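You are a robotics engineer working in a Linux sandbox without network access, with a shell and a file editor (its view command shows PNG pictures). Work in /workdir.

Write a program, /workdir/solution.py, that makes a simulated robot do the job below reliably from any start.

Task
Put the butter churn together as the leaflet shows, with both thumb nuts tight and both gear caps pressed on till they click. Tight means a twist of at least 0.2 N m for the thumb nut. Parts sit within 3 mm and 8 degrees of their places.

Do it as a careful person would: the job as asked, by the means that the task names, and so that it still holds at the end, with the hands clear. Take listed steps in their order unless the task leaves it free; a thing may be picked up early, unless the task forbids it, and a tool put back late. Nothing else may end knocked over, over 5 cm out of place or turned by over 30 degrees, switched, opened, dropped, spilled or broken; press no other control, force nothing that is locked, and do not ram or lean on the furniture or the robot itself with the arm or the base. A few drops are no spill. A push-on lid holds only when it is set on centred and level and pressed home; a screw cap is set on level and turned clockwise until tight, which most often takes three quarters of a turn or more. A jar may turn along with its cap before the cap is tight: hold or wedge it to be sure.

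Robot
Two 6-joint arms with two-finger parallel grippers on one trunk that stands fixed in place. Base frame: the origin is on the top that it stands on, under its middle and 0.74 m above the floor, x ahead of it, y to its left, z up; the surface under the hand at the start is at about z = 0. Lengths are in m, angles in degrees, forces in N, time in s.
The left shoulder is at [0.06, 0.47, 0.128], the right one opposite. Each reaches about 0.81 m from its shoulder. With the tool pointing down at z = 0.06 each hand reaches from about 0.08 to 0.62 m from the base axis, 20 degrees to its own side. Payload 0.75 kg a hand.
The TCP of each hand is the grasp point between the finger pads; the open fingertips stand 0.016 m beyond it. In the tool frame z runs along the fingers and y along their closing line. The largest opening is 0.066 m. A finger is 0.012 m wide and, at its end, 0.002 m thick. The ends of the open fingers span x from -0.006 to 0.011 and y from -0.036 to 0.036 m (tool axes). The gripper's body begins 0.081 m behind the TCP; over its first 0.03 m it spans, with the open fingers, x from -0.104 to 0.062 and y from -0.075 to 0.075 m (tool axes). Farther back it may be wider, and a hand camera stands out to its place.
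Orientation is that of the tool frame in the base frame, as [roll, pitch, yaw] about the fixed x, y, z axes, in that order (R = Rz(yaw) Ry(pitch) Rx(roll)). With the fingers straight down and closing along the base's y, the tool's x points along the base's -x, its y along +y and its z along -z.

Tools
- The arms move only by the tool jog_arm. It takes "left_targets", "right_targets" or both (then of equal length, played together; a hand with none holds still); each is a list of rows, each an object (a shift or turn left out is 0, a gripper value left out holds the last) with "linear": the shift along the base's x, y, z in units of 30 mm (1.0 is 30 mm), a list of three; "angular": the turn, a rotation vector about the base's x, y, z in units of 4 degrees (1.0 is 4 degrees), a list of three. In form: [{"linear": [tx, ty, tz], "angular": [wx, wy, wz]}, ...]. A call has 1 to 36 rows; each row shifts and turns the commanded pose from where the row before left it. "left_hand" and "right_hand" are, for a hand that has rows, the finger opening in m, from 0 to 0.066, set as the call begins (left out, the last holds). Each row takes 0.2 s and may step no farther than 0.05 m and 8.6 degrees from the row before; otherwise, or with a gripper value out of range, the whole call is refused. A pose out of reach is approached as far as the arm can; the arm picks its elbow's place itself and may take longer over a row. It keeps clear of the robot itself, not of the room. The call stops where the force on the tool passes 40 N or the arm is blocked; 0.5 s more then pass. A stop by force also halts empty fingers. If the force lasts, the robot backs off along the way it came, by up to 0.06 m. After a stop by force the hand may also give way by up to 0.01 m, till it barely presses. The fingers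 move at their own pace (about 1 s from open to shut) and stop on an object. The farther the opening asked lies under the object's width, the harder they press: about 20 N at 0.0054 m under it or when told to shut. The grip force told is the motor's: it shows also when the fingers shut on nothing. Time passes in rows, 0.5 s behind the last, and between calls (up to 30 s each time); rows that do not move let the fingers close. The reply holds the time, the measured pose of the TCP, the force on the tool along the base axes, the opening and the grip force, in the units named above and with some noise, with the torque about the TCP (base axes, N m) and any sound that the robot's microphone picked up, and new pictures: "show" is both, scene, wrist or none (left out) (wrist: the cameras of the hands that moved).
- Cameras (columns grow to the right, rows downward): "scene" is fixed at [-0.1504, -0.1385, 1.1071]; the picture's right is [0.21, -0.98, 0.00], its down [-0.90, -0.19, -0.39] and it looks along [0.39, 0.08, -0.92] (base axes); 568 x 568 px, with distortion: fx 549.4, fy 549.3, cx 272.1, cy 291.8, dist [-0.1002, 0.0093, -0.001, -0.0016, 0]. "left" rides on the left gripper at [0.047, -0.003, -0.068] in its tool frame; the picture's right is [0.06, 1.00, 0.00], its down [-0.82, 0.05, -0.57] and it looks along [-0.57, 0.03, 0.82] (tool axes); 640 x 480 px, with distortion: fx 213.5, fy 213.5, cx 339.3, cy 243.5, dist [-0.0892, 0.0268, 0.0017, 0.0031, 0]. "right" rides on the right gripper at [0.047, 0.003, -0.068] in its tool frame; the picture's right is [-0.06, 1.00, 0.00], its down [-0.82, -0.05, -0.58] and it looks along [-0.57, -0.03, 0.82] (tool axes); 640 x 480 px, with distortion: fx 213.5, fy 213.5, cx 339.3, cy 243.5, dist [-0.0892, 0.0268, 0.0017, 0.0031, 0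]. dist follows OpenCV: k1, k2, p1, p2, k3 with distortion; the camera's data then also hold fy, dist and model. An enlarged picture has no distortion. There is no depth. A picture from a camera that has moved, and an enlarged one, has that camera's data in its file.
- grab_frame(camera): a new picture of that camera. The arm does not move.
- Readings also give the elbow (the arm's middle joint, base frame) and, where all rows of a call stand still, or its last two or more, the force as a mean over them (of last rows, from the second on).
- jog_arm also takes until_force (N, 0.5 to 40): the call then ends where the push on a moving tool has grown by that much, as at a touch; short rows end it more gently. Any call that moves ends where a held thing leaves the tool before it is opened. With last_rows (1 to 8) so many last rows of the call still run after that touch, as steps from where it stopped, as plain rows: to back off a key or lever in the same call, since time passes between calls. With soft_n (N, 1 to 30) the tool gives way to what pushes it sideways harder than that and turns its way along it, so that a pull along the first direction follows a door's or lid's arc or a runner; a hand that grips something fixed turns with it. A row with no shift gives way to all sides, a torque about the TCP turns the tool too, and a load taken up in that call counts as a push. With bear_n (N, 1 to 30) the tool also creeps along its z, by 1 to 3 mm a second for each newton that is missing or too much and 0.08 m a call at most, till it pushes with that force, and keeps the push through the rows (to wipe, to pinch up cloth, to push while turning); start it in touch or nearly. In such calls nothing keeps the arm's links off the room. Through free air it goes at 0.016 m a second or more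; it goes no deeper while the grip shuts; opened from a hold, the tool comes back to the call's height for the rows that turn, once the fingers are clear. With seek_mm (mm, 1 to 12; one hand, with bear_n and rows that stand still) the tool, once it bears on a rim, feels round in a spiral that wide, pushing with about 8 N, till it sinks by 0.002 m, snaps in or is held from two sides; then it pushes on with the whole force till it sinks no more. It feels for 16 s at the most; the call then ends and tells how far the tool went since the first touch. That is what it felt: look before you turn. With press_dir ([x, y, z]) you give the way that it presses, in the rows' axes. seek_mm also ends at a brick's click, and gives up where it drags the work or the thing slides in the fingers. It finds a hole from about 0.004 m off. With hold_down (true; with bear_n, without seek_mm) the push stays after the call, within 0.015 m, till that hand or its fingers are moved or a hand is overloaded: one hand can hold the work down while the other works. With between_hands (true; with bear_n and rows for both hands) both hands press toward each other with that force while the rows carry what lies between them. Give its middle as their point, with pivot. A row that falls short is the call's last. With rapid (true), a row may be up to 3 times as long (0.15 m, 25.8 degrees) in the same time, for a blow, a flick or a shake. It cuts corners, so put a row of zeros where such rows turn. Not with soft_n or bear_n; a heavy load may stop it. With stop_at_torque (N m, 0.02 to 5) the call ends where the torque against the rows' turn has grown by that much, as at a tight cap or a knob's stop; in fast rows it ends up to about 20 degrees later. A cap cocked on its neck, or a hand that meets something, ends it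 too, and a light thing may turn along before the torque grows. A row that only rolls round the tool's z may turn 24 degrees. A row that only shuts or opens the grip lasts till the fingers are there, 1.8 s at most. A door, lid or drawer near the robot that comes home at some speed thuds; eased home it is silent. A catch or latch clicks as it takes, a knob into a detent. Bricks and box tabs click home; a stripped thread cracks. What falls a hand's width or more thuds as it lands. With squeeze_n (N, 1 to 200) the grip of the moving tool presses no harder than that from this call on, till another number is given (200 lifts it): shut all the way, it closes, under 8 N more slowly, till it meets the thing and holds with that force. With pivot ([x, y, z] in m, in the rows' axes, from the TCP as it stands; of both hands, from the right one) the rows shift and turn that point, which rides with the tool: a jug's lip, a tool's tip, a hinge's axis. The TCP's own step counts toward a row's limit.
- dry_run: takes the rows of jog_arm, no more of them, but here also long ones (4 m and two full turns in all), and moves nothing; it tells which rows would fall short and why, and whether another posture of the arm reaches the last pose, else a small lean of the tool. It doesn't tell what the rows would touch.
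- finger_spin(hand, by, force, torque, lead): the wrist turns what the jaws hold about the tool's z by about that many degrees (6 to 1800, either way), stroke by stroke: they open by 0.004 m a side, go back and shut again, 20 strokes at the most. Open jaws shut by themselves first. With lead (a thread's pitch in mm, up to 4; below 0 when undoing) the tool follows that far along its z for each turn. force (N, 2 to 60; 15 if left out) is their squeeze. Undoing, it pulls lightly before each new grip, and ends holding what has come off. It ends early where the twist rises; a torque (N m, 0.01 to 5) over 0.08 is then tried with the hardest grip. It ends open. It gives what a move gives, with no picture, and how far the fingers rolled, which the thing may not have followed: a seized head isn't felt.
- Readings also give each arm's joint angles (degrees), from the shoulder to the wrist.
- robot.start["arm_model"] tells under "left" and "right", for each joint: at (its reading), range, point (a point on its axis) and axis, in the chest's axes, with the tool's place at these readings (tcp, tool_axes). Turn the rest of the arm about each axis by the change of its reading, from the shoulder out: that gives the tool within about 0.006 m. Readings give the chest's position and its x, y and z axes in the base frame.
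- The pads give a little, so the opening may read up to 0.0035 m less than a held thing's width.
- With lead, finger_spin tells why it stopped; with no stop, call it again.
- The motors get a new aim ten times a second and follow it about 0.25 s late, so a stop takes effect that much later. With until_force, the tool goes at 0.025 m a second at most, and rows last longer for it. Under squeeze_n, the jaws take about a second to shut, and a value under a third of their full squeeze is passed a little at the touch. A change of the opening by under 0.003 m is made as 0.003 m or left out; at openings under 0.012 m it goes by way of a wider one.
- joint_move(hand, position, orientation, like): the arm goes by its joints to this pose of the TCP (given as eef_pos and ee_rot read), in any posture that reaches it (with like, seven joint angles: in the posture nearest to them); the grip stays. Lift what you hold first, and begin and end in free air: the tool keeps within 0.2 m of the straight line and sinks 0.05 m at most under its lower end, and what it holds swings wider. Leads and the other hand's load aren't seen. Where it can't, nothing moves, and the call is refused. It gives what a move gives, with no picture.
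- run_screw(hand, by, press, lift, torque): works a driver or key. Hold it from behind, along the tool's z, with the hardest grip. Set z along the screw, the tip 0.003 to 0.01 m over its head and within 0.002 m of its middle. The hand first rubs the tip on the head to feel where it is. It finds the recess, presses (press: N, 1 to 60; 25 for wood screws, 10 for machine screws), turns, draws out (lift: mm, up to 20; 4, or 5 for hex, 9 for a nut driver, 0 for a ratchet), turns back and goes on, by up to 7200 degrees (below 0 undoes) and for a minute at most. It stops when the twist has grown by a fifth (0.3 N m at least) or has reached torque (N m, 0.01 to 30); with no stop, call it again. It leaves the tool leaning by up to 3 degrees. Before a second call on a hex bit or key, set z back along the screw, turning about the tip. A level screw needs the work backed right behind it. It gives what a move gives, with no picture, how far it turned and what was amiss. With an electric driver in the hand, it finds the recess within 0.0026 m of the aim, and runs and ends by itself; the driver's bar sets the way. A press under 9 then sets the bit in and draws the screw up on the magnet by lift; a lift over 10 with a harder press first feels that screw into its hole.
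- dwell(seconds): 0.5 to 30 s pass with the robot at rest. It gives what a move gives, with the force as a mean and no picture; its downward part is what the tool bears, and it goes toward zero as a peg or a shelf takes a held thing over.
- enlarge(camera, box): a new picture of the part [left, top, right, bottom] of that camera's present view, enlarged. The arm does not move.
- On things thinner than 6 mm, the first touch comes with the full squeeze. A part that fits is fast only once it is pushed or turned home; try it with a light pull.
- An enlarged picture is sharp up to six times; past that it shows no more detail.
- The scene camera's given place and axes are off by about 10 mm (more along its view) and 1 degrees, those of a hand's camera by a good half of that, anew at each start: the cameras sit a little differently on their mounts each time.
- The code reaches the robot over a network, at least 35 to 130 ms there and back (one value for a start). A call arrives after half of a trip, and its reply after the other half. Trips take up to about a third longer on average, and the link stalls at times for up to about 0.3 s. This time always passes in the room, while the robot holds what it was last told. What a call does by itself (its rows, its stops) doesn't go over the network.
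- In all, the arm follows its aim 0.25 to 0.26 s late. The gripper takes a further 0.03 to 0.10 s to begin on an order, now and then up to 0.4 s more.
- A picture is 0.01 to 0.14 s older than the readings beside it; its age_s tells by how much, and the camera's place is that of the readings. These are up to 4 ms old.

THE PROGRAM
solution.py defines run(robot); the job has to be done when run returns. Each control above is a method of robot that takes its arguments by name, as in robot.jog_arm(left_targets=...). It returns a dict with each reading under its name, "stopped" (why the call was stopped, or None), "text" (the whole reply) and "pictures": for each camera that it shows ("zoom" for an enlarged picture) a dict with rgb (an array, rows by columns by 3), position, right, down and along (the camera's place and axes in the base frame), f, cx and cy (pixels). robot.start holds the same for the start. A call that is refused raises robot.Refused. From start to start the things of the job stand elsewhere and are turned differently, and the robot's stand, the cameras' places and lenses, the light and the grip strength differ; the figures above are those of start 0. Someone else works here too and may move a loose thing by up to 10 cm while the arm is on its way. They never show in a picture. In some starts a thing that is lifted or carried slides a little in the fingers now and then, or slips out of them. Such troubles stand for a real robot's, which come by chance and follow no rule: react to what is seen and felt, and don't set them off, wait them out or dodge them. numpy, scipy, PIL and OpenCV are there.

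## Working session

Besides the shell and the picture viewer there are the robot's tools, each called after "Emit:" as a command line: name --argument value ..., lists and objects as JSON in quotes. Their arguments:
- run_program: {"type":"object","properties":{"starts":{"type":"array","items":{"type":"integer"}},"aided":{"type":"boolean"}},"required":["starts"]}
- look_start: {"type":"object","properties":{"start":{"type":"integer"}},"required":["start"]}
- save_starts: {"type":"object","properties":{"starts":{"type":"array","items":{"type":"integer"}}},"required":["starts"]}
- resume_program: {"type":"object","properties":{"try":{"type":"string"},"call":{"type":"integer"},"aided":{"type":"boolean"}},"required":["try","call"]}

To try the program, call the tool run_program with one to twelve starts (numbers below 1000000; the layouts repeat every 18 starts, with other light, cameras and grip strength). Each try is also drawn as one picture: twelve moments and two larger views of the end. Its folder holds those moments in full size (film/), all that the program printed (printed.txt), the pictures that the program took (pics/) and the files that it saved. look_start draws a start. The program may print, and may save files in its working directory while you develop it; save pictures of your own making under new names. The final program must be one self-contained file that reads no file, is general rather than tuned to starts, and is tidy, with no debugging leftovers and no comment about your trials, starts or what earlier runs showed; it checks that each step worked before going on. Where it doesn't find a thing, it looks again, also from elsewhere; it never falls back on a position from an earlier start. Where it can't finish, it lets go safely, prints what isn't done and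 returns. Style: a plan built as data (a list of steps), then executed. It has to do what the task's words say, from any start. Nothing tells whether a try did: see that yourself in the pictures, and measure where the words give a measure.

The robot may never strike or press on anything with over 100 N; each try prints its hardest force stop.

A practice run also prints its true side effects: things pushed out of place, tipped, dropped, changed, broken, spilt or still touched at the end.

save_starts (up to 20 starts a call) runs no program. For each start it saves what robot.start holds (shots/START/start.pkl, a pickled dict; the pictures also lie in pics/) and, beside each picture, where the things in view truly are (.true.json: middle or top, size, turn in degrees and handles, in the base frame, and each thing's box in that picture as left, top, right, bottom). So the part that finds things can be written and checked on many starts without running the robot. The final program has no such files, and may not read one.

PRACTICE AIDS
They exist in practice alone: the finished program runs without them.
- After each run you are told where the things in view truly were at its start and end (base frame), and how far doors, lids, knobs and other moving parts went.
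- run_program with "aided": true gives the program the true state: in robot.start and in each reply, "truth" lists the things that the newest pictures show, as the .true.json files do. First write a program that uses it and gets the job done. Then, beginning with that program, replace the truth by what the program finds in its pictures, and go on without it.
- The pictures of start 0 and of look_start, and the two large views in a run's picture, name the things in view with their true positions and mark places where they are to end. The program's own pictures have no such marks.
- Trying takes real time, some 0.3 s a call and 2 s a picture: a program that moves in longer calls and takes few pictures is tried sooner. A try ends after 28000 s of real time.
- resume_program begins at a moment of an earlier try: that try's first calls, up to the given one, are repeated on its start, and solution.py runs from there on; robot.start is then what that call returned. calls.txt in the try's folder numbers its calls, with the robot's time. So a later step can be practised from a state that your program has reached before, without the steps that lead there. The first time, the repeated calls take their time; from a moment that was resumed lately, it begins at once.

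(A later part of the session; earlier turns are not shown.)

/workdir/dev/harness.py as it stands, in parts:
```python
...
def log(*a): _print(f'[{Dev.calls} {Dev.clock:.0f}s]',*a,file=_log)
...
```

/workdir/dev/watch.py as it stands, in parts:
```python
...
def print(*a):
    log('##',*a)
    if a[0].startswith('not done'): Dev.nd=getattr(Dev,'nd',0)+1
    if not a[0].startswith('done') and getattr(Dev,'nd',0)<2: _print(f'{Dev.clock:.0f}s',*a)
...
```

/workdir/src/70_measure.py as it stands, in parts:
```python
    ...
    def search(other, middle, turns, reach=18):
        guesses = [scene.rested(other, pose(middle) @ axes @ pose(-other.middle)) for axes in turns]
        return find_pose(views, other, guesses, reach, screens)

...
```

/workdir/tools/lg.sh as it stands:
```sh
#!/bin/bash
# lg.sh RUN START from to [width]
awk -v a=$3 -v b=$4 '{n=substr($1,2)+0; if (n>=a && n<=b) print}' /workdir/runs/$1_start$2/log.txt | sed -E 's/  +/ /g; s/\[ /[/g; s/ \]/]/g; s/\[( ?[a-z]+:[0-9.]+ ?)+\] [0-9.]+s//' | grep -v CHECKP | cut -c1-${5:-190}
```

```bash
cd /workdir && python3 - <<'E'
import re,glob,numpy as np,collections
H=collections.defaultdict(list)
for d in sorted(glob.glob('runs/026_*')+glob.glob('runs/029_*')+glob.glob('runs/030_*')):
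    step=None;last=None
    for l in open(d+'/log.txt'):
        m=re.search(r'STEP (\d+)',l)
        if m: step=int(m.group(1));last=None
        m=re.search(r'sink (\S+) (\S+) in \d+: off \[([^\]]*)\]',l)
        if m: last=float(m.group(3).split()[2])
        m=re.search(r'INSPECT .* height (\S+)',l)
        if m and last is not None and step in (0,4,5,7,9,10,11,12,14): H[step].append((last,float(m.group(1)))); last=None
for k,v in H.items(): print(k,' '.join('%.1f/%.1f'%x for x in sorted(v)))
E
tools/lg.sh 030 20 1480 1680 230 | head -70
```

```text
0 -2.1/0.9 -1.4/0.3 -1.3/0.4 -1.3/0.7 -1.3/0.9 -1.2/0.4 -1.2/0.4 -1.2/0.6 -1.2/0.6 -1.2/0.8 -1.1/0.4 -1.1/0.9 -0.9/0.4 -0.8/0.4 -0.8/0.7 -0.8/0.8 -0.8/0.9 -0.7/0.6 -0.7/0.7 -0.6/0.6 -0.5/0.5 -0.1/0.8 0.1/0.6 0.3/0.5 0.3/0.6 0.3/0.9 0.5/0.4 0.7/0.6
4 -1.0/0.5 -0.8/0.4 -0.7/0.5 -0.7/0.8 -0.7/1.5 -0.6/0.1 -0.5/0.8 -0.5/1.1 -0.5/2.0 -0.4/1.9 -0.3/-0.2 -0.3/0.7 -0.2/0.3 -0.2/inf -0.1/1.1 -0.0/0.8 0.1/0.0 0.1/0.3 0.1/1.1 0.1/1.1 0.1/1.2 0.2/0.4 0.3/0.0 0.3/0.0 0.3/1.6 0.5/0.9 0.7/0.9 2.9/inf
5 2.9/5.2 5.8/5.7 5.8/6.1 6.0/5.6 6.2/6.2 6.2/7.3 6.5/5.9 6.5/6.6 6.6/5.5 6.8/6.0 6.9/4.9 6.9/6.5 7.0/5.5 7.0/6.2 7.0/7.1 7.0/8.6 7.1/6.0 7.1/6.8 7.3/6.4 7.3/6.5 7.4/7.6 7.8/6.2 7.8/6.9 7.8/7.3 7.9/6.7 8.2/8.7
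7 4.6/5.0 5.6/6.5 6.9/5.8 6.9/5.9 6.9/6.4 6.9/6.6 7.3/6.2 7.3/6.3 7.3/6.7 7.4/6.5 7.4/6.6 7.4/7.4 7.6/6.4 7.6/6.8 7.6/7.5 7.7/7.3 7.8/7.8 8.0/5.8 8.1/5.9 8.1/6.2 8.1/7.3 8.2/7.6 8.4/6.8 8.7/6.9 8.7/7.7 8.8/6.1
9 -0.6/-0.1 0.0/-0.1 0.1/0.7 0.4/1.6 0.4/2.7 0.5/-0.1 0.6/0.0 0.6/1.7 0.7/2.5 0.9/-0.3 0.9/-0.2 0.9/0.2 1.0/0.1 1.0/0.6 1.0/1.4 1.2/2.1 1.3/2.3 1.4/0.2 1.4/1.0 1.9/1.4 2.1/0.3 2.1/0.7 2.1/1.0 2.1/1.5 2.2/2.0 2.6/2.1 2.9/3.5
10 -1.0/-0.1 -0.6/0.6 -0.5/0.4 -0.4/-0.9 -0.4/0.5 -0.3/-0.0 -0.2/-0.1 0.0/0.9 0.1/-0.0 0.1/0.2 0.1/0.4 0.1/1.0 0.3/-0.0 0.4/0.3 0.4/0.7 0.7/0.1 0.9/0.6 0.9/1.0 0.9/1.4 1.0/0.6 1.3/1.5 1.4/1.4 1.6/2.2 1.7/2.2 2.3/2.6 2.9/0.4
11 -2.4/-0.5 -1.5/-1.2 -1.4/-1.3 -1.4/-0.5 -1.2/-0.9 -1.2/-0.7 -1.2/-0.6 -1.1/-1.4 -1.1/-1.0 -1.1/-0.8 -1.1/-0.8 -1.1/-0.1 -0.9/-1.2 -0.8/-0.9 -0.8/-0.6 -0.6/-1.2 -0.6/-0.7 -0.5/-0.9 -0.5/-0.7 -0.4/-0.3 -0.3/-1.0 -0.0/-0.9 0.0/-0.3 0.1/-1.1 0.2/-0.4 0.3/-0.8
12 -0.6/-0.1 0.1/1.4 0.2/0.2 0.3/0.4 0.4/0.4 0.5/0.4 0.5/0.8 0.7/0.4 0.7/0.6 0.7/1.4 0.8/0.5 0.9/1.5 1.1/1.3 1.1/2.0 1.2/1.2 1.2/1.3 1.3/1.5 1.4/2.0 1.5/1.4 1.6/1.7 1.7/1.5 1.9/2.2 2.0/1.4 2.3/2.5 3.2/3.4 3.3/3.5
14 -0.8/0.1 -0.7/-0.4 -0.4/0.0 -0.1/0.9 0.1/0.0 0.2/-0.1 0.2/2.0 0.5/1.3 0.5/1.4 0.6/0.9 0.7/0.9 0.7/1.6 0.9/0.0 0.9/1.0 0.9/1.3 0.9/1.3 1.0/1.3 1.0/1.9 1.1/1.4 1.1/1.4 1.1/1.5 1.1/1.5 1.1/1.7 1.2/1.0 1.2/1.6 1.3/1.4 7.0/inf 7.0/inf
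[1482 1903s] approach 15.9 in 11: off [0.9 0.7 12.8] F [-1.4 2.1 -1.9] rot [0.5 0. 0.3] open 16.0
[1485 1906s] sink 7.9 True in 3: off [1.1 -0.7 6.6] F [2.4 -5.3 1.4] rot [0.1 -0.2 0.1] open 16.0 behind 0.0
[1490 1910s] sink -1.5 False in 5: off [-0.3 -0.6 0.9] F [1.9 -2.6 4.9] rot [-0.7 -0.4 -0.2] open 16.0 behind 9.0
[1498 1917s] fit churn churn s=0.58 n=980 d= [-0.1 0. 0. 0. 0. -0.] at [318.5 -46.8 -0.5] yaw -81 tilt 0.0
[1498 1917s] fit fitted gear cap s=0.79 n=251 d= [0.3 0.1 1.5 0.1 -0.2 1.1] at [318.3 -47.3 150.2] yaw -19 tilt 0.3
[1498 1917s] INSPECT gear cap height 1.5 miss [0.3 -0.1 1.5] TRUE [319. -49. 156.] foot 149 yaw 79 tilt 0 TRUE [319. -50. 72.] foot 0 yaw -82 tilt 0
[1498 1917s] ## done: set a gear cap onto the shaft
[1498 1917s] STEP 13 press the shaft's cap home
[1505 1936s] fit churn churn s=0.68 n=1104 d= [-0.4 0.2 -0.9 -0.1 0. -0.2] at [318.6 -46.3 -1.4] yaw -81 tilt 0.1
[1505 1936s] fit fitted gear cap s=0.71 n=256 d= [0.3 0. 1.5 -0.1 -0.1 -1.4] at [318.5 -46.8 149.2] yaw -20 tilt 0.1
[1505 1936s] INSPECT gear cap height 1.5 miss [0.3 -0.1 1.5] TRUE [319. -49. 156.] foot 149 yaw 79 tilt 0 TRUE [319. -50. 72.] foot 0 yaw -82 tilt 0
[1511 1949s] approach 4.0 in 5: off [-0.3 -0.7 4.4] F [-0.4 -1.1 0.2] rot [-0.1 -0. -0.1] open 0.0
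[1514 1952s] sink -7.0 False in 3: off [0.6 1.4 1.1] F [1.8 1.5 7.5] rot [0.1 -0.1 -0.1] open 0.0 behind 4.6
[1515 1955s] >> jog_arm None heard: snap
[1515 1955s] bear 13 [319.1 -44.1 179.8] F [-0.7 -0.9 13.8]
[1526 1968s] fit churn churn s=0.51 n=986 d= [-0.1 0.2 0.4 -0.1 0. -0.] at [318.8 -46.2 -0.9] yaw -81 tilt 0.1
[1526 1968s] fit fitted gear cap s=0.71 n=206 d= [0.1 -0. 0.4 -0.1 -0.5 -4.9] at [318.5 -46.8 148.6] yaw -25 tilt 0.5
[1526 1968s] INSPECT gear cap height 0.4 miss [0.1 -0.1 0.4] TRUE [319. -49. 155.] foot 148 yaw 79 tilt 0 TRUE [319. -50. 72.] foot 0 yaw -82 tilt 0
[1526 1968s] ## done: press the shaft's cap home
[1526 1968s] STEP 14 set the other gear cap onto the axle
[1526 1968s] WAY gear cap [468. 359. 8.] left cost 14.4 jaws 33 pick az -60 slant 13 slack 31 | end az -66 slant 20 slack 8 at [372. -39. 149.] 1.2s
[1532 1986s] loose gear cap s=0.64 n=230 d= [4.6 -0.4 8.1 3.6 -90. -2.2] mid [465.4 358.7 8.6] yaw -9 tilt 87 TRUE [472. 355. 8.] foot -4 yaw -92 tilt 87 
[1532 1986s] WAY gear cap [465. 359. 9.] left cost 33.6 jaws 33 pick az 176 slant 39 slack 13 | end az -96 slant 50 slack 23 at [372. -39. 149.] 9.9s
[1539 2010s] approach 16.6 in 6: off [-0.2 -0.4 15.7] F [0.2 0. 1.7] rot [0. -0.1 0.1] open 33.0
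[1542 2013s] sink -0.2 True in 3: off [0.3 -1.1 -0.5] F [-0.4 -1.2 0.4] rot [0.1 -0.3 -0.2] open 33.0 behind 1.2
[1545 2016s] load gear cap s=0.44 n=78 d= [1.3 -0.9 -1.5 1.9 -1.6 -0.6] mid [466. 358.5 9.] yaw 5 tilt 89 open 16.0 grip 22.0 TRUE [472. 354. 8.] foot -4 yaw -89 tilt 89 
[1548 2024s] load gear cap s=0.58 n=79 d= [0.1 0. -0.1 0.2 -0.1 -0.7] mid [379. -37. 192.6] yaw 99 tilt 4 open 16.0 grip 22.3 TRUE [381. -40. 191.] foot 183 yaw -28 tilt 4 
[1552 2030s] fit churn churn s=0.57 n=716 d= [1.1 -0.9 0.7 0. -0.1 -0.1] at [318.1 -47.5 -0.2] yaw -82 tilt 0.1
[1552 2030s] fit fitted lid s=0.67 n=138 d= [-0.4 0.5 -0.3 -0.3 -0.1 0.1] at [317.3 -47.6 121.3] yaw -81 tilt 0.3
[1554 2036s] load gear cap s=0.58 n=80 d= [0.1 -0.1 -0.1 -0. -0.1 -1.2] mid [369.9 -34.8 189.6] yaw 98 tilt 1 open 16.0 grip 22.2 TRUE [371. -38. 188.] foot 181 yaw -29 tilt 1 
[1560 2041s] approach 12.0 in 6: off [-0.1 -0.4 11.4] F [-0.1 0. 2.5] rot [-0.2 0. 0.] open 16.0
[1568 2048s] sink 4.0 False in 8: off [0.3 -3.2 7.] F [-0.2 1.3 8.2] rot [-1.2 -0.4 0.3] open 16.0 behind 8.1
[1568 2048s] sink -1.5 False in 0: off [0.3 -3.2 7.] F [-0.2 1.3 8.2] rot [-1.2 -0.4 0.3] open 16.0 behind 8.1
[1576 2058s] fit churn churn s=0.66 n=1086 d= [-0.3 0. 0.3 0. -0.1 0.] at [318.1 -47.2 0.1] yaw -82 tilt 0.1
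[1576 2058s] fit fitted gear cap s=0.17 n=226 d= [-1.2 -1.2 6.9 0.5 -2.2 -0.4] at [373.3 -39.8 156.2] yaw 98 tilt 2.3
[1576 2058s] INSPECT gear cap height inf miss [1.4 -1. 6.9] TRUE [370. -53. 155.] foot 145 yaw -25 tilt 90 TRUE [319. -50. 72.] foot 0 yaw -82 tilt 0
[1576 2058s] ## setback (set the other gear cap onto the axle): the gear cap is not on its seat
[1576 2058s] STEP 14 set the other gear cap onto the axle
[1576 2058s] WAY gear cap [373. -40. 163.] right cost 12.7 jaws 33 pick az 83 slant 22 slack 20 | end az 99 slant 20 slack 18 at [372. -39. 149.] 0.9s
[1582 2081s] loose gear cap s=0.57 n=162 d= [-3.7 1.2 -0.7 23.3 -93.7 -71.9] mid [369.8 -49.9 155.3] yaw 4 tilt 90 TRUE [370. -53. 155.] foot 145 yaw -25 tilt 90 
[1582 2081s] WAY gear cap [370. -50. 155.] FERRY right cost 56.6 jaws 33 pick az -119 slant 34 slack 26 | end az 135 slant 46 slack 36 at [331. -253. 14.] 14.3s
[1605 2128s] >> jog_arm stopped in row 1 (right hand): the force on the tool passed its limit at 40 N (the readings are from after the stop); the commanded pose is now the measured one stopped in row 1 (right hand): the force on t
[1605 2128s] ## setback (set the other gear cap onto the axle): the right arm was stopped: stopped in row 1 (right hand): the force on the tool passed its limit at 40 N (the readings are from after the stop); the commanded pose is
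[1607 2131s] STEP 14 set the other gear cap onto the axle
[1607 2131s] WAY gear cap [370. -50. 155.] FERRY right cost 57.9 jaws 33 pick az 61 slant 34 slack 27 | end az -15 slant 32 slack 29 at [378. -253. 16.] 13.4s
[1612 2157s] loose gear cap s=0.66 n=142 d= [-1.8 0. -1. -1.6 2.3 -15.5] mid [368.9 -48.5 154.8] yaw -11 tilt 88 TRUE [369. -52. 155.] foot 146 yaw -23 tilt 88 
[1612 2157s] WAY gear cap [369. -48. 155.] FERRY right cost 63.7 jaws 33 pick az 62 slant 36 slack 13 | end az 150 slant 47 slack 45 at [327. -250. 16.] 13.4s
[1618 2183s] approach 16.7 in 5: off [0.7 -0.2 12.9] F [-2.4 -1.2 -0.8] rot [-0.3 0.4 -0.4] open 33.0
[1623 2187s] sink -0.2 False in 5: off [2.2 -0.3 2.] F [2. 0.1 10.1] rot [0.9 -0.2 -0.1] open 32.0 behind 9.3
[1626 2190s] load gear cap s=0.24 n=62 d= [-2.4 0.8 -1.1 5.3 -9.3 -0.1] mid [366.9 -46.5 153.8] yaw -3 tilt 96 open 14.5 grip 22.6 TRUE [367. -51. 155.] foot 143 yaw -29 tilt 95 
[1628 2192s] ## setback (set the other gear cap onto the axle): the gear cap cannot be made out in the fingers
[1630 2196s] STEP 14 set the other gear cap onto the axle
[1630 2196s] WAY gear cap [369. -49. 155.] FERRY right cost 67.0 jaws 33 pick az -118 slant 36 slack 14 | end az 135 slant 47 slack 35 at [332. -254. 16.] 11.9s
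[1635 2218s] loose gear cap s=0.70 n=128 d= [-0.3 0.9 -0.5 -0.7 -7.4 -0.4] mid [367.9 -47.6 155.7] yaw -4 tilt 90 TRUE [367. -51. 155.] foot 144 yaw -30 tilt 90 
[1635 2218s] WAY gear cap [368. -48. 156.] FERRY left cost 32.4 jaws 33 pick az -122 slant 25 slack 11 | end az -75 slant 20 slack 15 at [178. -125. 8.] 12.0s
[1641 2251s] loose gear cap s=0.67 n=181 d= [-4. 2.8 1.1 -1.8 1.5 -21.2] mid [363.3 -46.2 156.3] yaw -19 tilt 88 TRUE [364. -49. 155.] foot 146 yaw -29 tilt 87 
[1641 2251s] WAY gear cap [363. -46. 156.] FERRY left cost 28.5 jaws 33 pick az -121 slant 27 slack 13 | end az -75 slant 20 slack 21 at [163. -5. 8.] 13.2s
[1646 2275s] approach 16.6 in 4: off [-0.3 -1.4 22.9] F [-2. 1.6 -1.6] rot [-0.3 -0.1 -0.] open 33.3
[1650 2278s] sink -0.2 True in 4: off [-0.3 -0.7 0.2] F [1.4 -2.2 3.8] rot [0.2 0. -0.] open 33.5 behind 0.5
[1653 2281s] load gear cap s=0.61 n=82 d= [0.4 0.7 -1.3 3.7 -0.6 -0.] mid [361.9 -46.1 156.] yaw 3 tilt 91 open 16.0 grip 21.8 TRUE [363. -49. 155.] foot 143 yaw -28 tilt 90 
[1656 2287s] load gear cap s=0.66 n=83 d= [-0.2 -0.3 0.3 0.1 1.1 0.] mid [165.6 -3.9 59.2] yaw 34 tilt 91 open 16.0 grip 22.0 TRUE [167. -3. 59.] foot 47 yaw 15 tilt 89 
[1664 2294s] approach 24.0 in 8: off [0.9 0.6 24.4] F [-0.5 1.3 0.4] rot [0.2 0.2 0.2] open 16.0
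[1669 2298s] sink 6.0 True in 5: off [0.3 0.2 4.7] F [-0.3 0.1 0.2] rot [0.1 -0.1 0.2] open 16.0 behind 0.0
[1672 2301s] sink -8.0 False in 3: off [0.6 -1. 0.2] F [-0.4 3.5 8.1] rot [-0.3 0. -0.2] open 16.0 behind 3.9
[1675 2304s] WAY gear cap [165. -13. 9.] FERRY left cost 43.9 jaws 33 pick az -73 slant 21 slack 12 | end az -120 slant 47 slack 23 at [137. -39. 4.] 15.5s
[1679 2330s] >> jog_arm None left hand out of reach, approached as far as the arm can: row 12 (row 12: joint 5 at its end (1 is at the shoulder); short by 0.01 m and 0.0 degrees)
```

```bash
cd /workdir && python3 - <<'E'
import re,glob,numpy as np,collections
H=collections.defaultdict(list)
for d in sorted(glob.glob('runs/026_*')+glob.glob('runs/029_*')+glob.glob('runs/030_*')):
    step=None;row={};sh=[]
    for l in open(d+'/log.txt'):
        m=re.search(r'STEP (\d+)',l)
        if m: step=int(m.group(1))
        m=re.search(r'INSPECT .* height (\S+)',l)
        if m: row[step]=float(m.group(1))
    print(d[5:].ljust(12),' '.join('%5.1f'%row.get(i,np.nan) for i in range(16)))
E
tools/lg.sh 030 23 0 420 200 | cut -c1-200| head -60
```

```text
026_start1     0.9  -1.0  -0.1  -0.9   1.1   6.2   0.4   5.9   0.0   2.5   0.4  -1.4   1.5   0.5   1.0   0.0
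026_start14    0.6  -0.6   0.2  -0.0   0.9   6.2   1.7   7.3   1.6   0.6   0.3  -0.1   0.4   0.6  -0.4  -0.3
026_start15    0.5  -0.1   0.5   0.1   0.0   4.9  -0.7   5.8   0.5  -0.1  -0.0  -0.9   1.5   0.3   1.3   0.4
026_start16    0.4  -0.2   0.1   0.4   1.6   6.7   0.9   6.8   1.0   1.5   2.2  -1.0   3.5   2.5   1.4   0.1
026_start2     0.4  -0.8   0.0  -0.3   0.5   6.0   0.6   6.4   0.4  -0.1   0.4  -1.0   1.7   0.1   0.0  -0.2
026_start3     0.6  -0.4   0.2  -0.8   0.8   6.4   0.5   7.3   1.3   1.0   0.5  -0.7   0.4   0.5   0.1   0.1
026_start4     0.9  -0.4   0.5  -0.2  -0.2   5.2  -0.4   5.0  -0.6   0.2   0.1  -1.2   0.4   0.3  -0.1  -0.0
026_start7     0.9  -0.2  -0.2   0.7   0.8   6.9   0.8   5.8   0.2   0.3   1.0  -0.3   2.0   1.0   0.0   0.1
029_start0     0.3  -1.3  -0.5   1.0   0.0   5.5  -0.4   6.2   0.1   0.7   0.7  -0.6   1.4   0.8   1.6   0.9
029_start10    0.6  -0.4  -0.2  -0.3   0.8   6.2   0.3   6.6   0.8  -0.1   0.9  -0.4   2.0   1.2   1.0   0.5
029_start11    0.6  -0.1   0.2   0.3   1.1   7.1   1.4   7.5   1.2   2.3   1.5  -0.6   1.3   1.1   1.4   0.3
029_start12    0.7  -0.0   0.5   0.1   0.4   6.5   0.4   6.6   0.9   0.2  -0.0  -0.9   1.4   0.6   1.6   0.8
029_start13    0.4  -0.5   0.2   0.3   1.5   6.8   1.2   6.9   1.3   2.1   2.6  -1.2   2.5   2.4   0.9  -0.7
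029_start17    0.4  -0.3   0.4   0.3   0.7   5.9  -0.3   6.3   1.4   1.0   0.6  -0.3   0.5   0.5   1.9   0.6
029_start5     0.6  -0.3   0.2  -0.1   0.3   5.7  -0.4   6.8   1.1   0.7  -0.1  -0.7  -0.1  -0.1   1.3   0.1
029_start6     0.4   0.0   0.3  -0.1   1.1   7.6   1.3   6.1   0.6   1.6   0.6  -0.8   0.6   0.6   0.9  -0.2
029_start8     0.8  -0.4   2.2  -0.2   0.5   6.0  -0.0   6.5   0.6   2.7  -0.9  -0.9   1.4   0.3   1.3   0.8
029_start9     0.7  -0.2   0.8   0.0   2.0   8.6   2.4   7.7   1.8   1.7   2.2  -0.5   3.4   2.6   2.0  -0.2
030_start18    0.6  -1.2   0.6   0.0   0.9   6.1   0.4   7.8   1.5   0.1   0.6  -0.7   0.2   0.3   1.5   1.2
030_start19    0.4  -0.4   0.1  -0.3   inf   nan   nan   nan   nan   nan   nan   nan   nan   nan   nan   nan
030_start20    0.6  -0.5  -0.0  -0.1   0.3   5.6  -0.8   5.9   0.4   0.0  -0.0  -0.9   1.5   0.4   1.4   1.3
030_start21    0.8  -0.3   0.5  -0.1   0.4   6.5   0.6   7.4   0.9   1.4  -0.1  -1.1   1.2   0.5   1.7   1.6
030_start22    0.9  -0.8   0.1  -0.3   0.0   6.6  -0.0   6.2   0.7  -0.2   0.2  -1.2   1.3   0.9   0.9   1.4
030_start23    0.9  21.6   nan   nan   nan   nan   nan   nan   nan   nan   nan   nan   nan   nan   nan   nan
030_start24    0.8   0.0   1.0  -0.6   1.9   8.7   0.5   6.5   0.9   2.1   1.4  -0.5   1.4   0.6   1.3   0.5
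030_start25    0.4  -0.2   0.8  -0.4   0.1   5.5  -0.4   6.4   0.8  -0.3   0.4  -0.8   0.4   0.3   0.0  -0.0
030_start26    0.7  -0.2   1.3   0.2   1.2   7.3   1.8   7.6   2.3   2.0   1.0  -0.8   0.8   0.8   1.5   0.6
030_start27    0.5  -0.2   0.5  -0.2   1.1   7.3   0.6   6.7   1.0   1.4   1.4  -1.3   2.2   1.3   1.4   0.3
[3 8s] fingers left 0.73
[6 9s] fingers left 0.73
[9 11s] fingers left 0.73
[12 13s] fingers left 0.74
[15 15s] fingers left 0.74
[18 18s] fingers left 0.75
[21 20s] fingers left 0.77
[24 22s] fingers right 0.54
[28 26s] fingers right 0.54
[31 28s] fingers right 0.54
[34 31s] fingers right 0.54
[37 33s] fingers right 0.54
[40 36s] fingers right 0.58
[43 38s] fingers right 0.58
[45 40s] calib 0.74 [array([0.4, -0.1, -2.2, -0.8, 2.5, 0.6]), array([0.4, 0.7, 1.2, -0.7, -2.2, 1.5])] 5s
[45 40s] fit find_stand stand s=0.48 n=1962 d= [-1.8 -0.7 -1.7 0.1 0.2 0.4] at [297. 0. -1.7] yaw -90 tilt 0.2
[45 40s] things stand [297. -0. 71.] | lid [356. -330. 32.] | wheel [203. -169. 33.] | r cap [368. 282. 23.] | r cap [402. 60. 7.] | pacer [118. 278. 8.] | shing [309. 227. 23.] | gear [252. -440. 4.]
[45 40s] STEP 0 stand the shaft in the jar's bearing
[45 40s] WAY shaft [355. 363. 82.] left cost 7.5 jaws 24 pick az -49 slant 9 slack 25 | end az -60 slant 10 slack 19 at [297. -0. 24.] 1.0s
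[51 81s] loose shaft s=0.67 n=521 d= [4.7 -5.2 3.9 -1. -0. -6.4] mid [360. 359.6 82.2] yaw 5 tilt 0 TRUE [354. 361. 81.] foot 16 yaw -84 tilt 0 
[51 81s] WAY shaft [360. 360. 82.] left cost 7.6 jaws 24 pick az -55 slant 10 slack 25 | end az -60 slant 10 slack 19 at [297. -0. 24.] 0.9s
[58 93s] approach 36.0 in 6: off [-0.5 0. 36.2] F [0.1 -0.9 0.9] rot [0. 0.2 -0.2] open 24.2
[65 98s] sink -0.2 True in 7: off [0.2 -0. -0.9] F [0.2 0.3 0.9] rot [-0.1 -0.1 0.2] open 24.2 behind 0.2
[68 101s] load shaft s=0.77 n=227 d= [3. -1.5 -0.4 -0.2 1.2 1.3] mid [364.3 358.3 81.] yaw 6 tilt 2 open 6.7 grip 32.4 TRUE [356. 361. 81.] foot 16 yaw -84 tilt 1 
[74 109s] fit churn stand s=0.61 n=816 d= [-1.6 1.9 4.6 -0.1 -0. 0.2] at [298.9 1.6 3.] yaw -89 tilt 0.1
[76 112s] load shaft s=0.64 n=230 d= [2.6 -0.6 0.1 -0.5 -1.6 -0.7] mid [300.3 1. 133.4] yaw 0 tilt 1 open 6.7 grip 33.3 TRUE [293. 2. 131.] foot 65 yaw -89 tilt 2 
[80 116s] fit churn stand s=0.55 n=554 d= [-0.3 -0.2 2.4 0. 0. -0.1] at [298.7 1.9 5.3] yaw -90 tilt 0.0
[82 119s] load shaft s=0.61 n=231 d= [0. -0.1 -0.3 0. -0.1 0.6] mid [298.9 -0.5 133.4] yaw 0 tilt 1 open 6.7 grip 33.3 TRUE [292. 1. 131.] foot 66 yaw -89 tilt 1 
[90 126s] approach 24.0 in 8: off [-0.4 0.5 24.7] F [-0.8 1.4 -1.8] rot [-0.2 -0. 0.] open 6.7
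[100 133s] sink 16.0 True in 10: off [0.6 -1.1 16.1] F [0.5 -2.6 2.2] rot [-0.3 -0.1 0.] open 6.7 behind 5.4
[106 138s] sink -1.5 True in 6: off [-0.1 0. -2.1] F [0.7 -0.3 3.3] rot [0.1 0.1 -0.] open 6.7 behind 4.0
[114 145s] fit churn stand s=0.58 n=1169 d= [1.9 0.6 -2.4 -0.2 -0. -0.3] at [299.4 0. 2.9] yaw -90 tilt 0.2
[114 145s] fit fitted shaft s=0.63 n=523 d= [-0.2 0.3 0.9 -0.2 0.5 5.8] at [299.3 0.3 29.9] yaw 6 tilt 0.5
[114 145s] INSPECT shaft height 0.9 miss [-0.2 0.3 0.9] TRUE [295. 0. 91.] foot 26 yaw -83 tilt 0 TRUE [295. 0. 72.] foot 0 yaw -90 tilt 0
[114 145s] ## done: stand the shaft in the jar's bearing
[114 145s] STEP 1 slide a paddle onto the shaft
[114 145s] WAY paddle [216. 167. 25.] left cost 11.7 jaws 40 pick az -135 slant 5 slack 36 | end az -39 slant 10 slack 21 at [299. 0. 68.] 0.3s
[119 154s] loose paddle s=0.67 n=308 d= [-1.2 -11.4 -1.3 -2.5 6.2 -0.1] mid [215.7 156.5 24.] yaw 0 tilt 0 TRUE [212. 165. 23.] foot 12 yaw 0 tilt 0 
[119 154s] WAY paddle [216. 157. 24.] left cost 12.3 jaws 40 pick az -135 slant 10 slack 38 | end az -39 slant 10 slack 21 at [299. 0. 68.] 0.3s
[127 165s] approach 13.1 in 7: off [-0.1 1. 12.7] F [0.2 0.9 0.5] rot [0.2 0.1 -0.1] open 40.6
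[130 167s] sink -0.2 True in 3: off [-0.7 0.2 -1.1] F [0.1 -0.4 1.8] rot [-0.3 0.1 0.2] open 40.6 behind 0.1
[133 169s] load paddle s=0.66 n=111 d= [-1.2 -3. -0.3 -0.3 0.8 -2.1] mid [215.9 154. 23.2] yaw -2 tilt 1 open 25.4 grip 33.3 TRUE [213. 165. 23.] foot 12 yaw -2 tilt 0 
[136 176s] load paddle s=0.66 n=110 d= [-0.1 -0.2 -0.2 -0.6 0.4 0.2] mid [300.3 -4.4 201.5] yaw 96 tilt 3 open 25.2 grip 33.2 TRUE [293. -8. 198.] foot 184 yaw 95 tilt 3 
[140 181s] fit churn churn s=0.51 n=883 d= [-1.5 1.3 0.7 -0.3 -0.1 -0.] at [300.7 1.5 3.6] yaw -90 tilt 0.3
[140 181s] fit fitted shaft s=0.53 n=514 d= [-0.1 -0.2 0.2 -0.3 0.3 0.6] at [300.6 1.6 30.8] yaw 7 tilt 0.6
[142 183s] load paddle s=0.65 n=111 d= [-0.5 -0.4 -0.1 -0.6 1. 0.] mid [305.3 0.6 190.4] yaw 97 tilt 1 open 25.2 grip 32.5 TRUE [298. -2. 187.] foot 175 yaw 96 tilt 1 
[147 187s] approach 110.0 in 5: off [-0. -0. 112.] F [-0.9 1.5 -0.5] rot [0.1 -0. -0.2] open 25.2
[153 192s] sink 102.0 True in 6: off [-0.2 -0.3 100.5] F [2.1 -5.4 1.1] rot [0.3 0.2 0.] open 25.2 behind 0.0
[184 216s] sink 14.0 True in 31: off [-0.3 -1.7 13.7] F [1.1 -5.6 5.5] rot [-0.3 -0.1 0.] open 25.0 behind 6.2
[185 216s] square? shaft 6.4 load 6.4
[189 220s] SQUARE load yaw 0.0 F [-0.3 -4.1 -1.1]
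[196 227s] fit churn churn s=0.45 n=1166 d= [-3.9 -0.8 -0.6 -0.1 -0.1 0.] at [299.9 5.4 3.] yaw -90 tilt 0.1
[196 227s] fit fitted paddle s=0.24 n=300 d= [-1.7 -0.3 1.9 -2.5 1.6 -5.4] at [300.4 4.6 56.1] yaw 85 tilt 3.0
[196 227s] INSPECT paddle height inf miss [0.3 -1.7 1.9] TRUE [294. 3. 61.] foot 50 yaw 82 tilt 0 TRUE [294. 3. 72.] foot 0 yaw -90 tilt 0
[196 227s] ## setback (slide a paddle onto the shaft): the paddle is not on its seat
[196 227s] STEP 1 slide a paddle onto the shaft
[201 227s] WAY paddle [223. 327. 25.] left cost 13.3 jaws 40 pick az -39 slant 9 slack 16 | end az -45 slant 10 slack 23 at [300. 6. 68.] 0.3s
[208 238s] loose paddle s=0.60 n=290 d= [9. -7.8 -2.8 0.2 -1.5 -0.5] mid [232.1 320.4 20.5] yaw 6 tilt 1 TRUE [222. 325. 23.] foot 12 yaw -84 tilt 0 
[213 238s] WAY paddle [232. 320. 20.] left cost 13.0 jaws 40 pick az -39 slant 10 slack 18 | end az -45 slant 10 slack 23 at [300. 6. 68.] 0.3s
[218 245s] approach 13.3 in 4: off [0.5 -0.2 13.9] F [0.2 -0.6 1.] rot [0.1 0.2 -0.1] open 39.8
```

```bash
cd /workdir && sed -n 1582,1608p runs/030_start20/calls.txt | cut -c1-260; ls runs/030_start20/dbg | grep -E "_(1582|1612|1576)_" 
```

```text
1582 2080.7 s enlarge
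1583 2109.1 s jog_arm
1584 2110.2 s jog_arm
1585 2111.0 s jog_arm
1586 2111.8 s jog_arm
1587 2112.7 s jog_arm
1588 2113.5 s jog_arm
1589 2114.4 s jog_arm
1590 2115.2 s jog_arm
1591 2116.1 s jog_arm
1592 2116.9 s jog_arm
1593 2117.7 s jog_arm
1594 2118.6 s jog_arm
1595 2119.4 s jog_arm
1596 2120.3 s jog_arm
1597 2121.1 s jog_arm
1598 2121.9 s jog_arm
1599 2122.8 s jog_arm
1600 2123.6 s jog_arm
1601 2124.5 s jog_arm
1602 2125.3 s jog_arm
1603 2126.2 s jog_arm
1604 2127.2 s jog_arm
1605 2128.4 s jog_arm
1606 2129.6 s jog_arm
1607 2131.1 s jog_arm
1608 2151.7 s jog_arm
243_1576_churn-churn.jpg
243_1576_churn-churn.pkl
244_1576_churn-churn.jpg
244_1576_churn-churn.pkl
245_1576_churn-churn.jpg
245_1576_churn-churn.pkl
246_1576_fitted-gear-cap.jpg
246_1576_fitted-gear-cap.pkl
247_1576_fitted-gear-cap.jpg
247_1576_fitted-gear-cap.pkl
248_1582_loose-gear-cap.jpg
248_1582_loose-gear-cap.pkl
249_1582_loose-gear-cap.jpg
249_1582_loose-gear-cap.pkl
250_1612_loose-gear-cap.jpg
250_1612_loose-gear-cap.pkl
251_1612_loose-gear-cap.jpg
251_1612_loose-gear-cap.pkl
```

```bash
cd /workdir && python3 - <<'E'
import re,glob,numpy as np,collections
A=[];F=[]
for d in sorted(glob.glob('runs/026_*')+glob.glob('runs/029_*')+glob.glob('runs/030_*')):
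    for l in open(d+'/log.txt'):
        m=re.search(r'approach (\S+) in (\d+): off \[([^\]]*)\] F \[([^\]]*)\]',l)
        if m:
            o=np.array(m.group(3).split(),float); A.append((np.hypot(*o[:2]),int(m.group(2)),o[2]-float(m.group(1)),d))
        m=re.search(r'(sink|WIGGLE|approach|settle).* F \[([^\]]*)\]',l)
        if m: F.append((np.linalg.norm(np.array(m.group(2).split(),float)),d,l[:130].strip()))
A=[a for a in A if not a[3].endswith(('030_start20','030_start19','030_start23'))]
print(len(A),np.percentile([a[0] for a in A],[50,90,99,100]),np.percentile([a[1] for a in A],[50,90,99,100]),np.percentile([a[2] for a in A],[0,1,50,90,99,100]))
print(sorted(A)[-5:])
for f in sorted(F)[-12:]: print(f)
E
```

```text
774 [0.63245553 1.20706106 2.02484567 2.98328678] [ 6.   17.   29.27 32.  ] [-13.1    -4.327   0.3     1.67    5.4    11.   ]
[(np.float64(2.280350850198276), 20, np.float64(-2.700000000000003), 'runs/026_start2'), (np.float64(2.3086792761230392), 17, np.float64(-1.8000000000000007), 'runs/026_start1'), (np.float64(2.4515301344262523), 12, np.float64(6.799999999999997), 'runs/026_start2'), (np.float64(2.5), 12, np.float64(4.099999999999994), 'runs/029_start11'), (np.float64(2.9832867780352594), 3, np.float64(8.600000000000001), 'runs/026_start15')]
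(np.float64(14.887242860919548), 'runs/029_start10', '[821 1024s]   sink -1.5 False in 4: off [-0.4 -0.7  6.9] F [-3.5 -5.7 13.3] rot [ 0.2 -0.4  0.2] open 24.9 behind 9.2')
(np.float64(15.013660446406798), 'runs/026_start14', '[791 1023s]   sink -1.5 False in 12: off [ 1.1 -0.3  1. ] F [-2.6 -1.6 14.7] rot [ 0.4 -0.3 -0.4] open 23.8 behind 6.8')
(np.float64(15.116216457830973), 'runs/029_start6', '[514 654s]   sink -1.5 False in 8: off [-3.7  1.6  2.9] F [-3.5 -0.4 14.7] rot [ 0.1 -0.   0.6] open 22.3 behind 8.7')
(np.float64(15.166739926562993), 'runs/030_start25', '[556 691s]   sink -1.5 False in 12: off [ 0.5  0.2 -0.6] F [-2.1 -1.9 14.9] rot [ 0.9 -0.6 -0. ] open 20.7 behind 7.5')
(np.float64(15.809174551506477), 'runs/030_start25', '[660 836s]   sink -1.5 False in 5: off [ 0.5 -1.3  6.6] F [-1.7 -4.  15.2] rot [ 0.5 -0.3  0.2] open 25.8 behind 9.2')
(np.float64(15.981864722240642), 'runs/029_start17', '[708 822s]   sink -1.5 False in 5: off [-0.7  0.2  7.3] F [-2.5 -4.6 15.1] rot [ 0.7 -0.2  0. ] open 25.1 behind 8.7')
(np.float64(16.51817181167456), 'runs/026_start3', '[636 814s]   sink -1.5 False in 4: off [ 0.4 -0.2  7.7] F [-4.6 -8.  13.7] rot [ 0.5 -0.3 -0. ] open 25.8 behind 6.7')
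(np.float64(16.523014252853503), 'runs/030_start19', '[460 577s]   sink -0.2 False in 5: off [ 0.6 -0.6  3. ] F [-4.2 -1.6 15.9] rot [ 0.2 -0.2 -0.3] open 38.5 behind 5.1')
(np.float64(16.563815985454557), 'runs/030_start19', '[382 468s]   sink -0.2 False in 5: off [0.7 0.3 3.1] F [-3.4 -0.6 16.2] rot [ 0.2 -0.1  0.1] open 38.1 behind 5.1')
(np.float64(16.77915373312969), 'runs/030_start25', '[870 1116s]   sink -1.5 False in 4: off [-0.1 -0.6  6.9] F [-3.2 -4.3 15.9] rot [ 0.4 -0.3 -0.1] open 25.2 behind 8.2')
(np.float64(18.890473789717397), 'runs/026_start4', '[743 864s]   sink -1.5 False in 6: off [0.6 0.4 4.6] F [-0.4 -3.8 18.5] rot [ 1.3 -0.2 -0.1] open 25.1 behind 9.4')
(np.float64(19.77978766316767), 'runs/030_start19', '[419 513s]   sink -0.2 False in 5: off [1.5 0.1 3.2] F [-4.4 -1.8 19.2] rot [ 0.1 -0.6 -0. ] open 38.1 behind 5.2')
```

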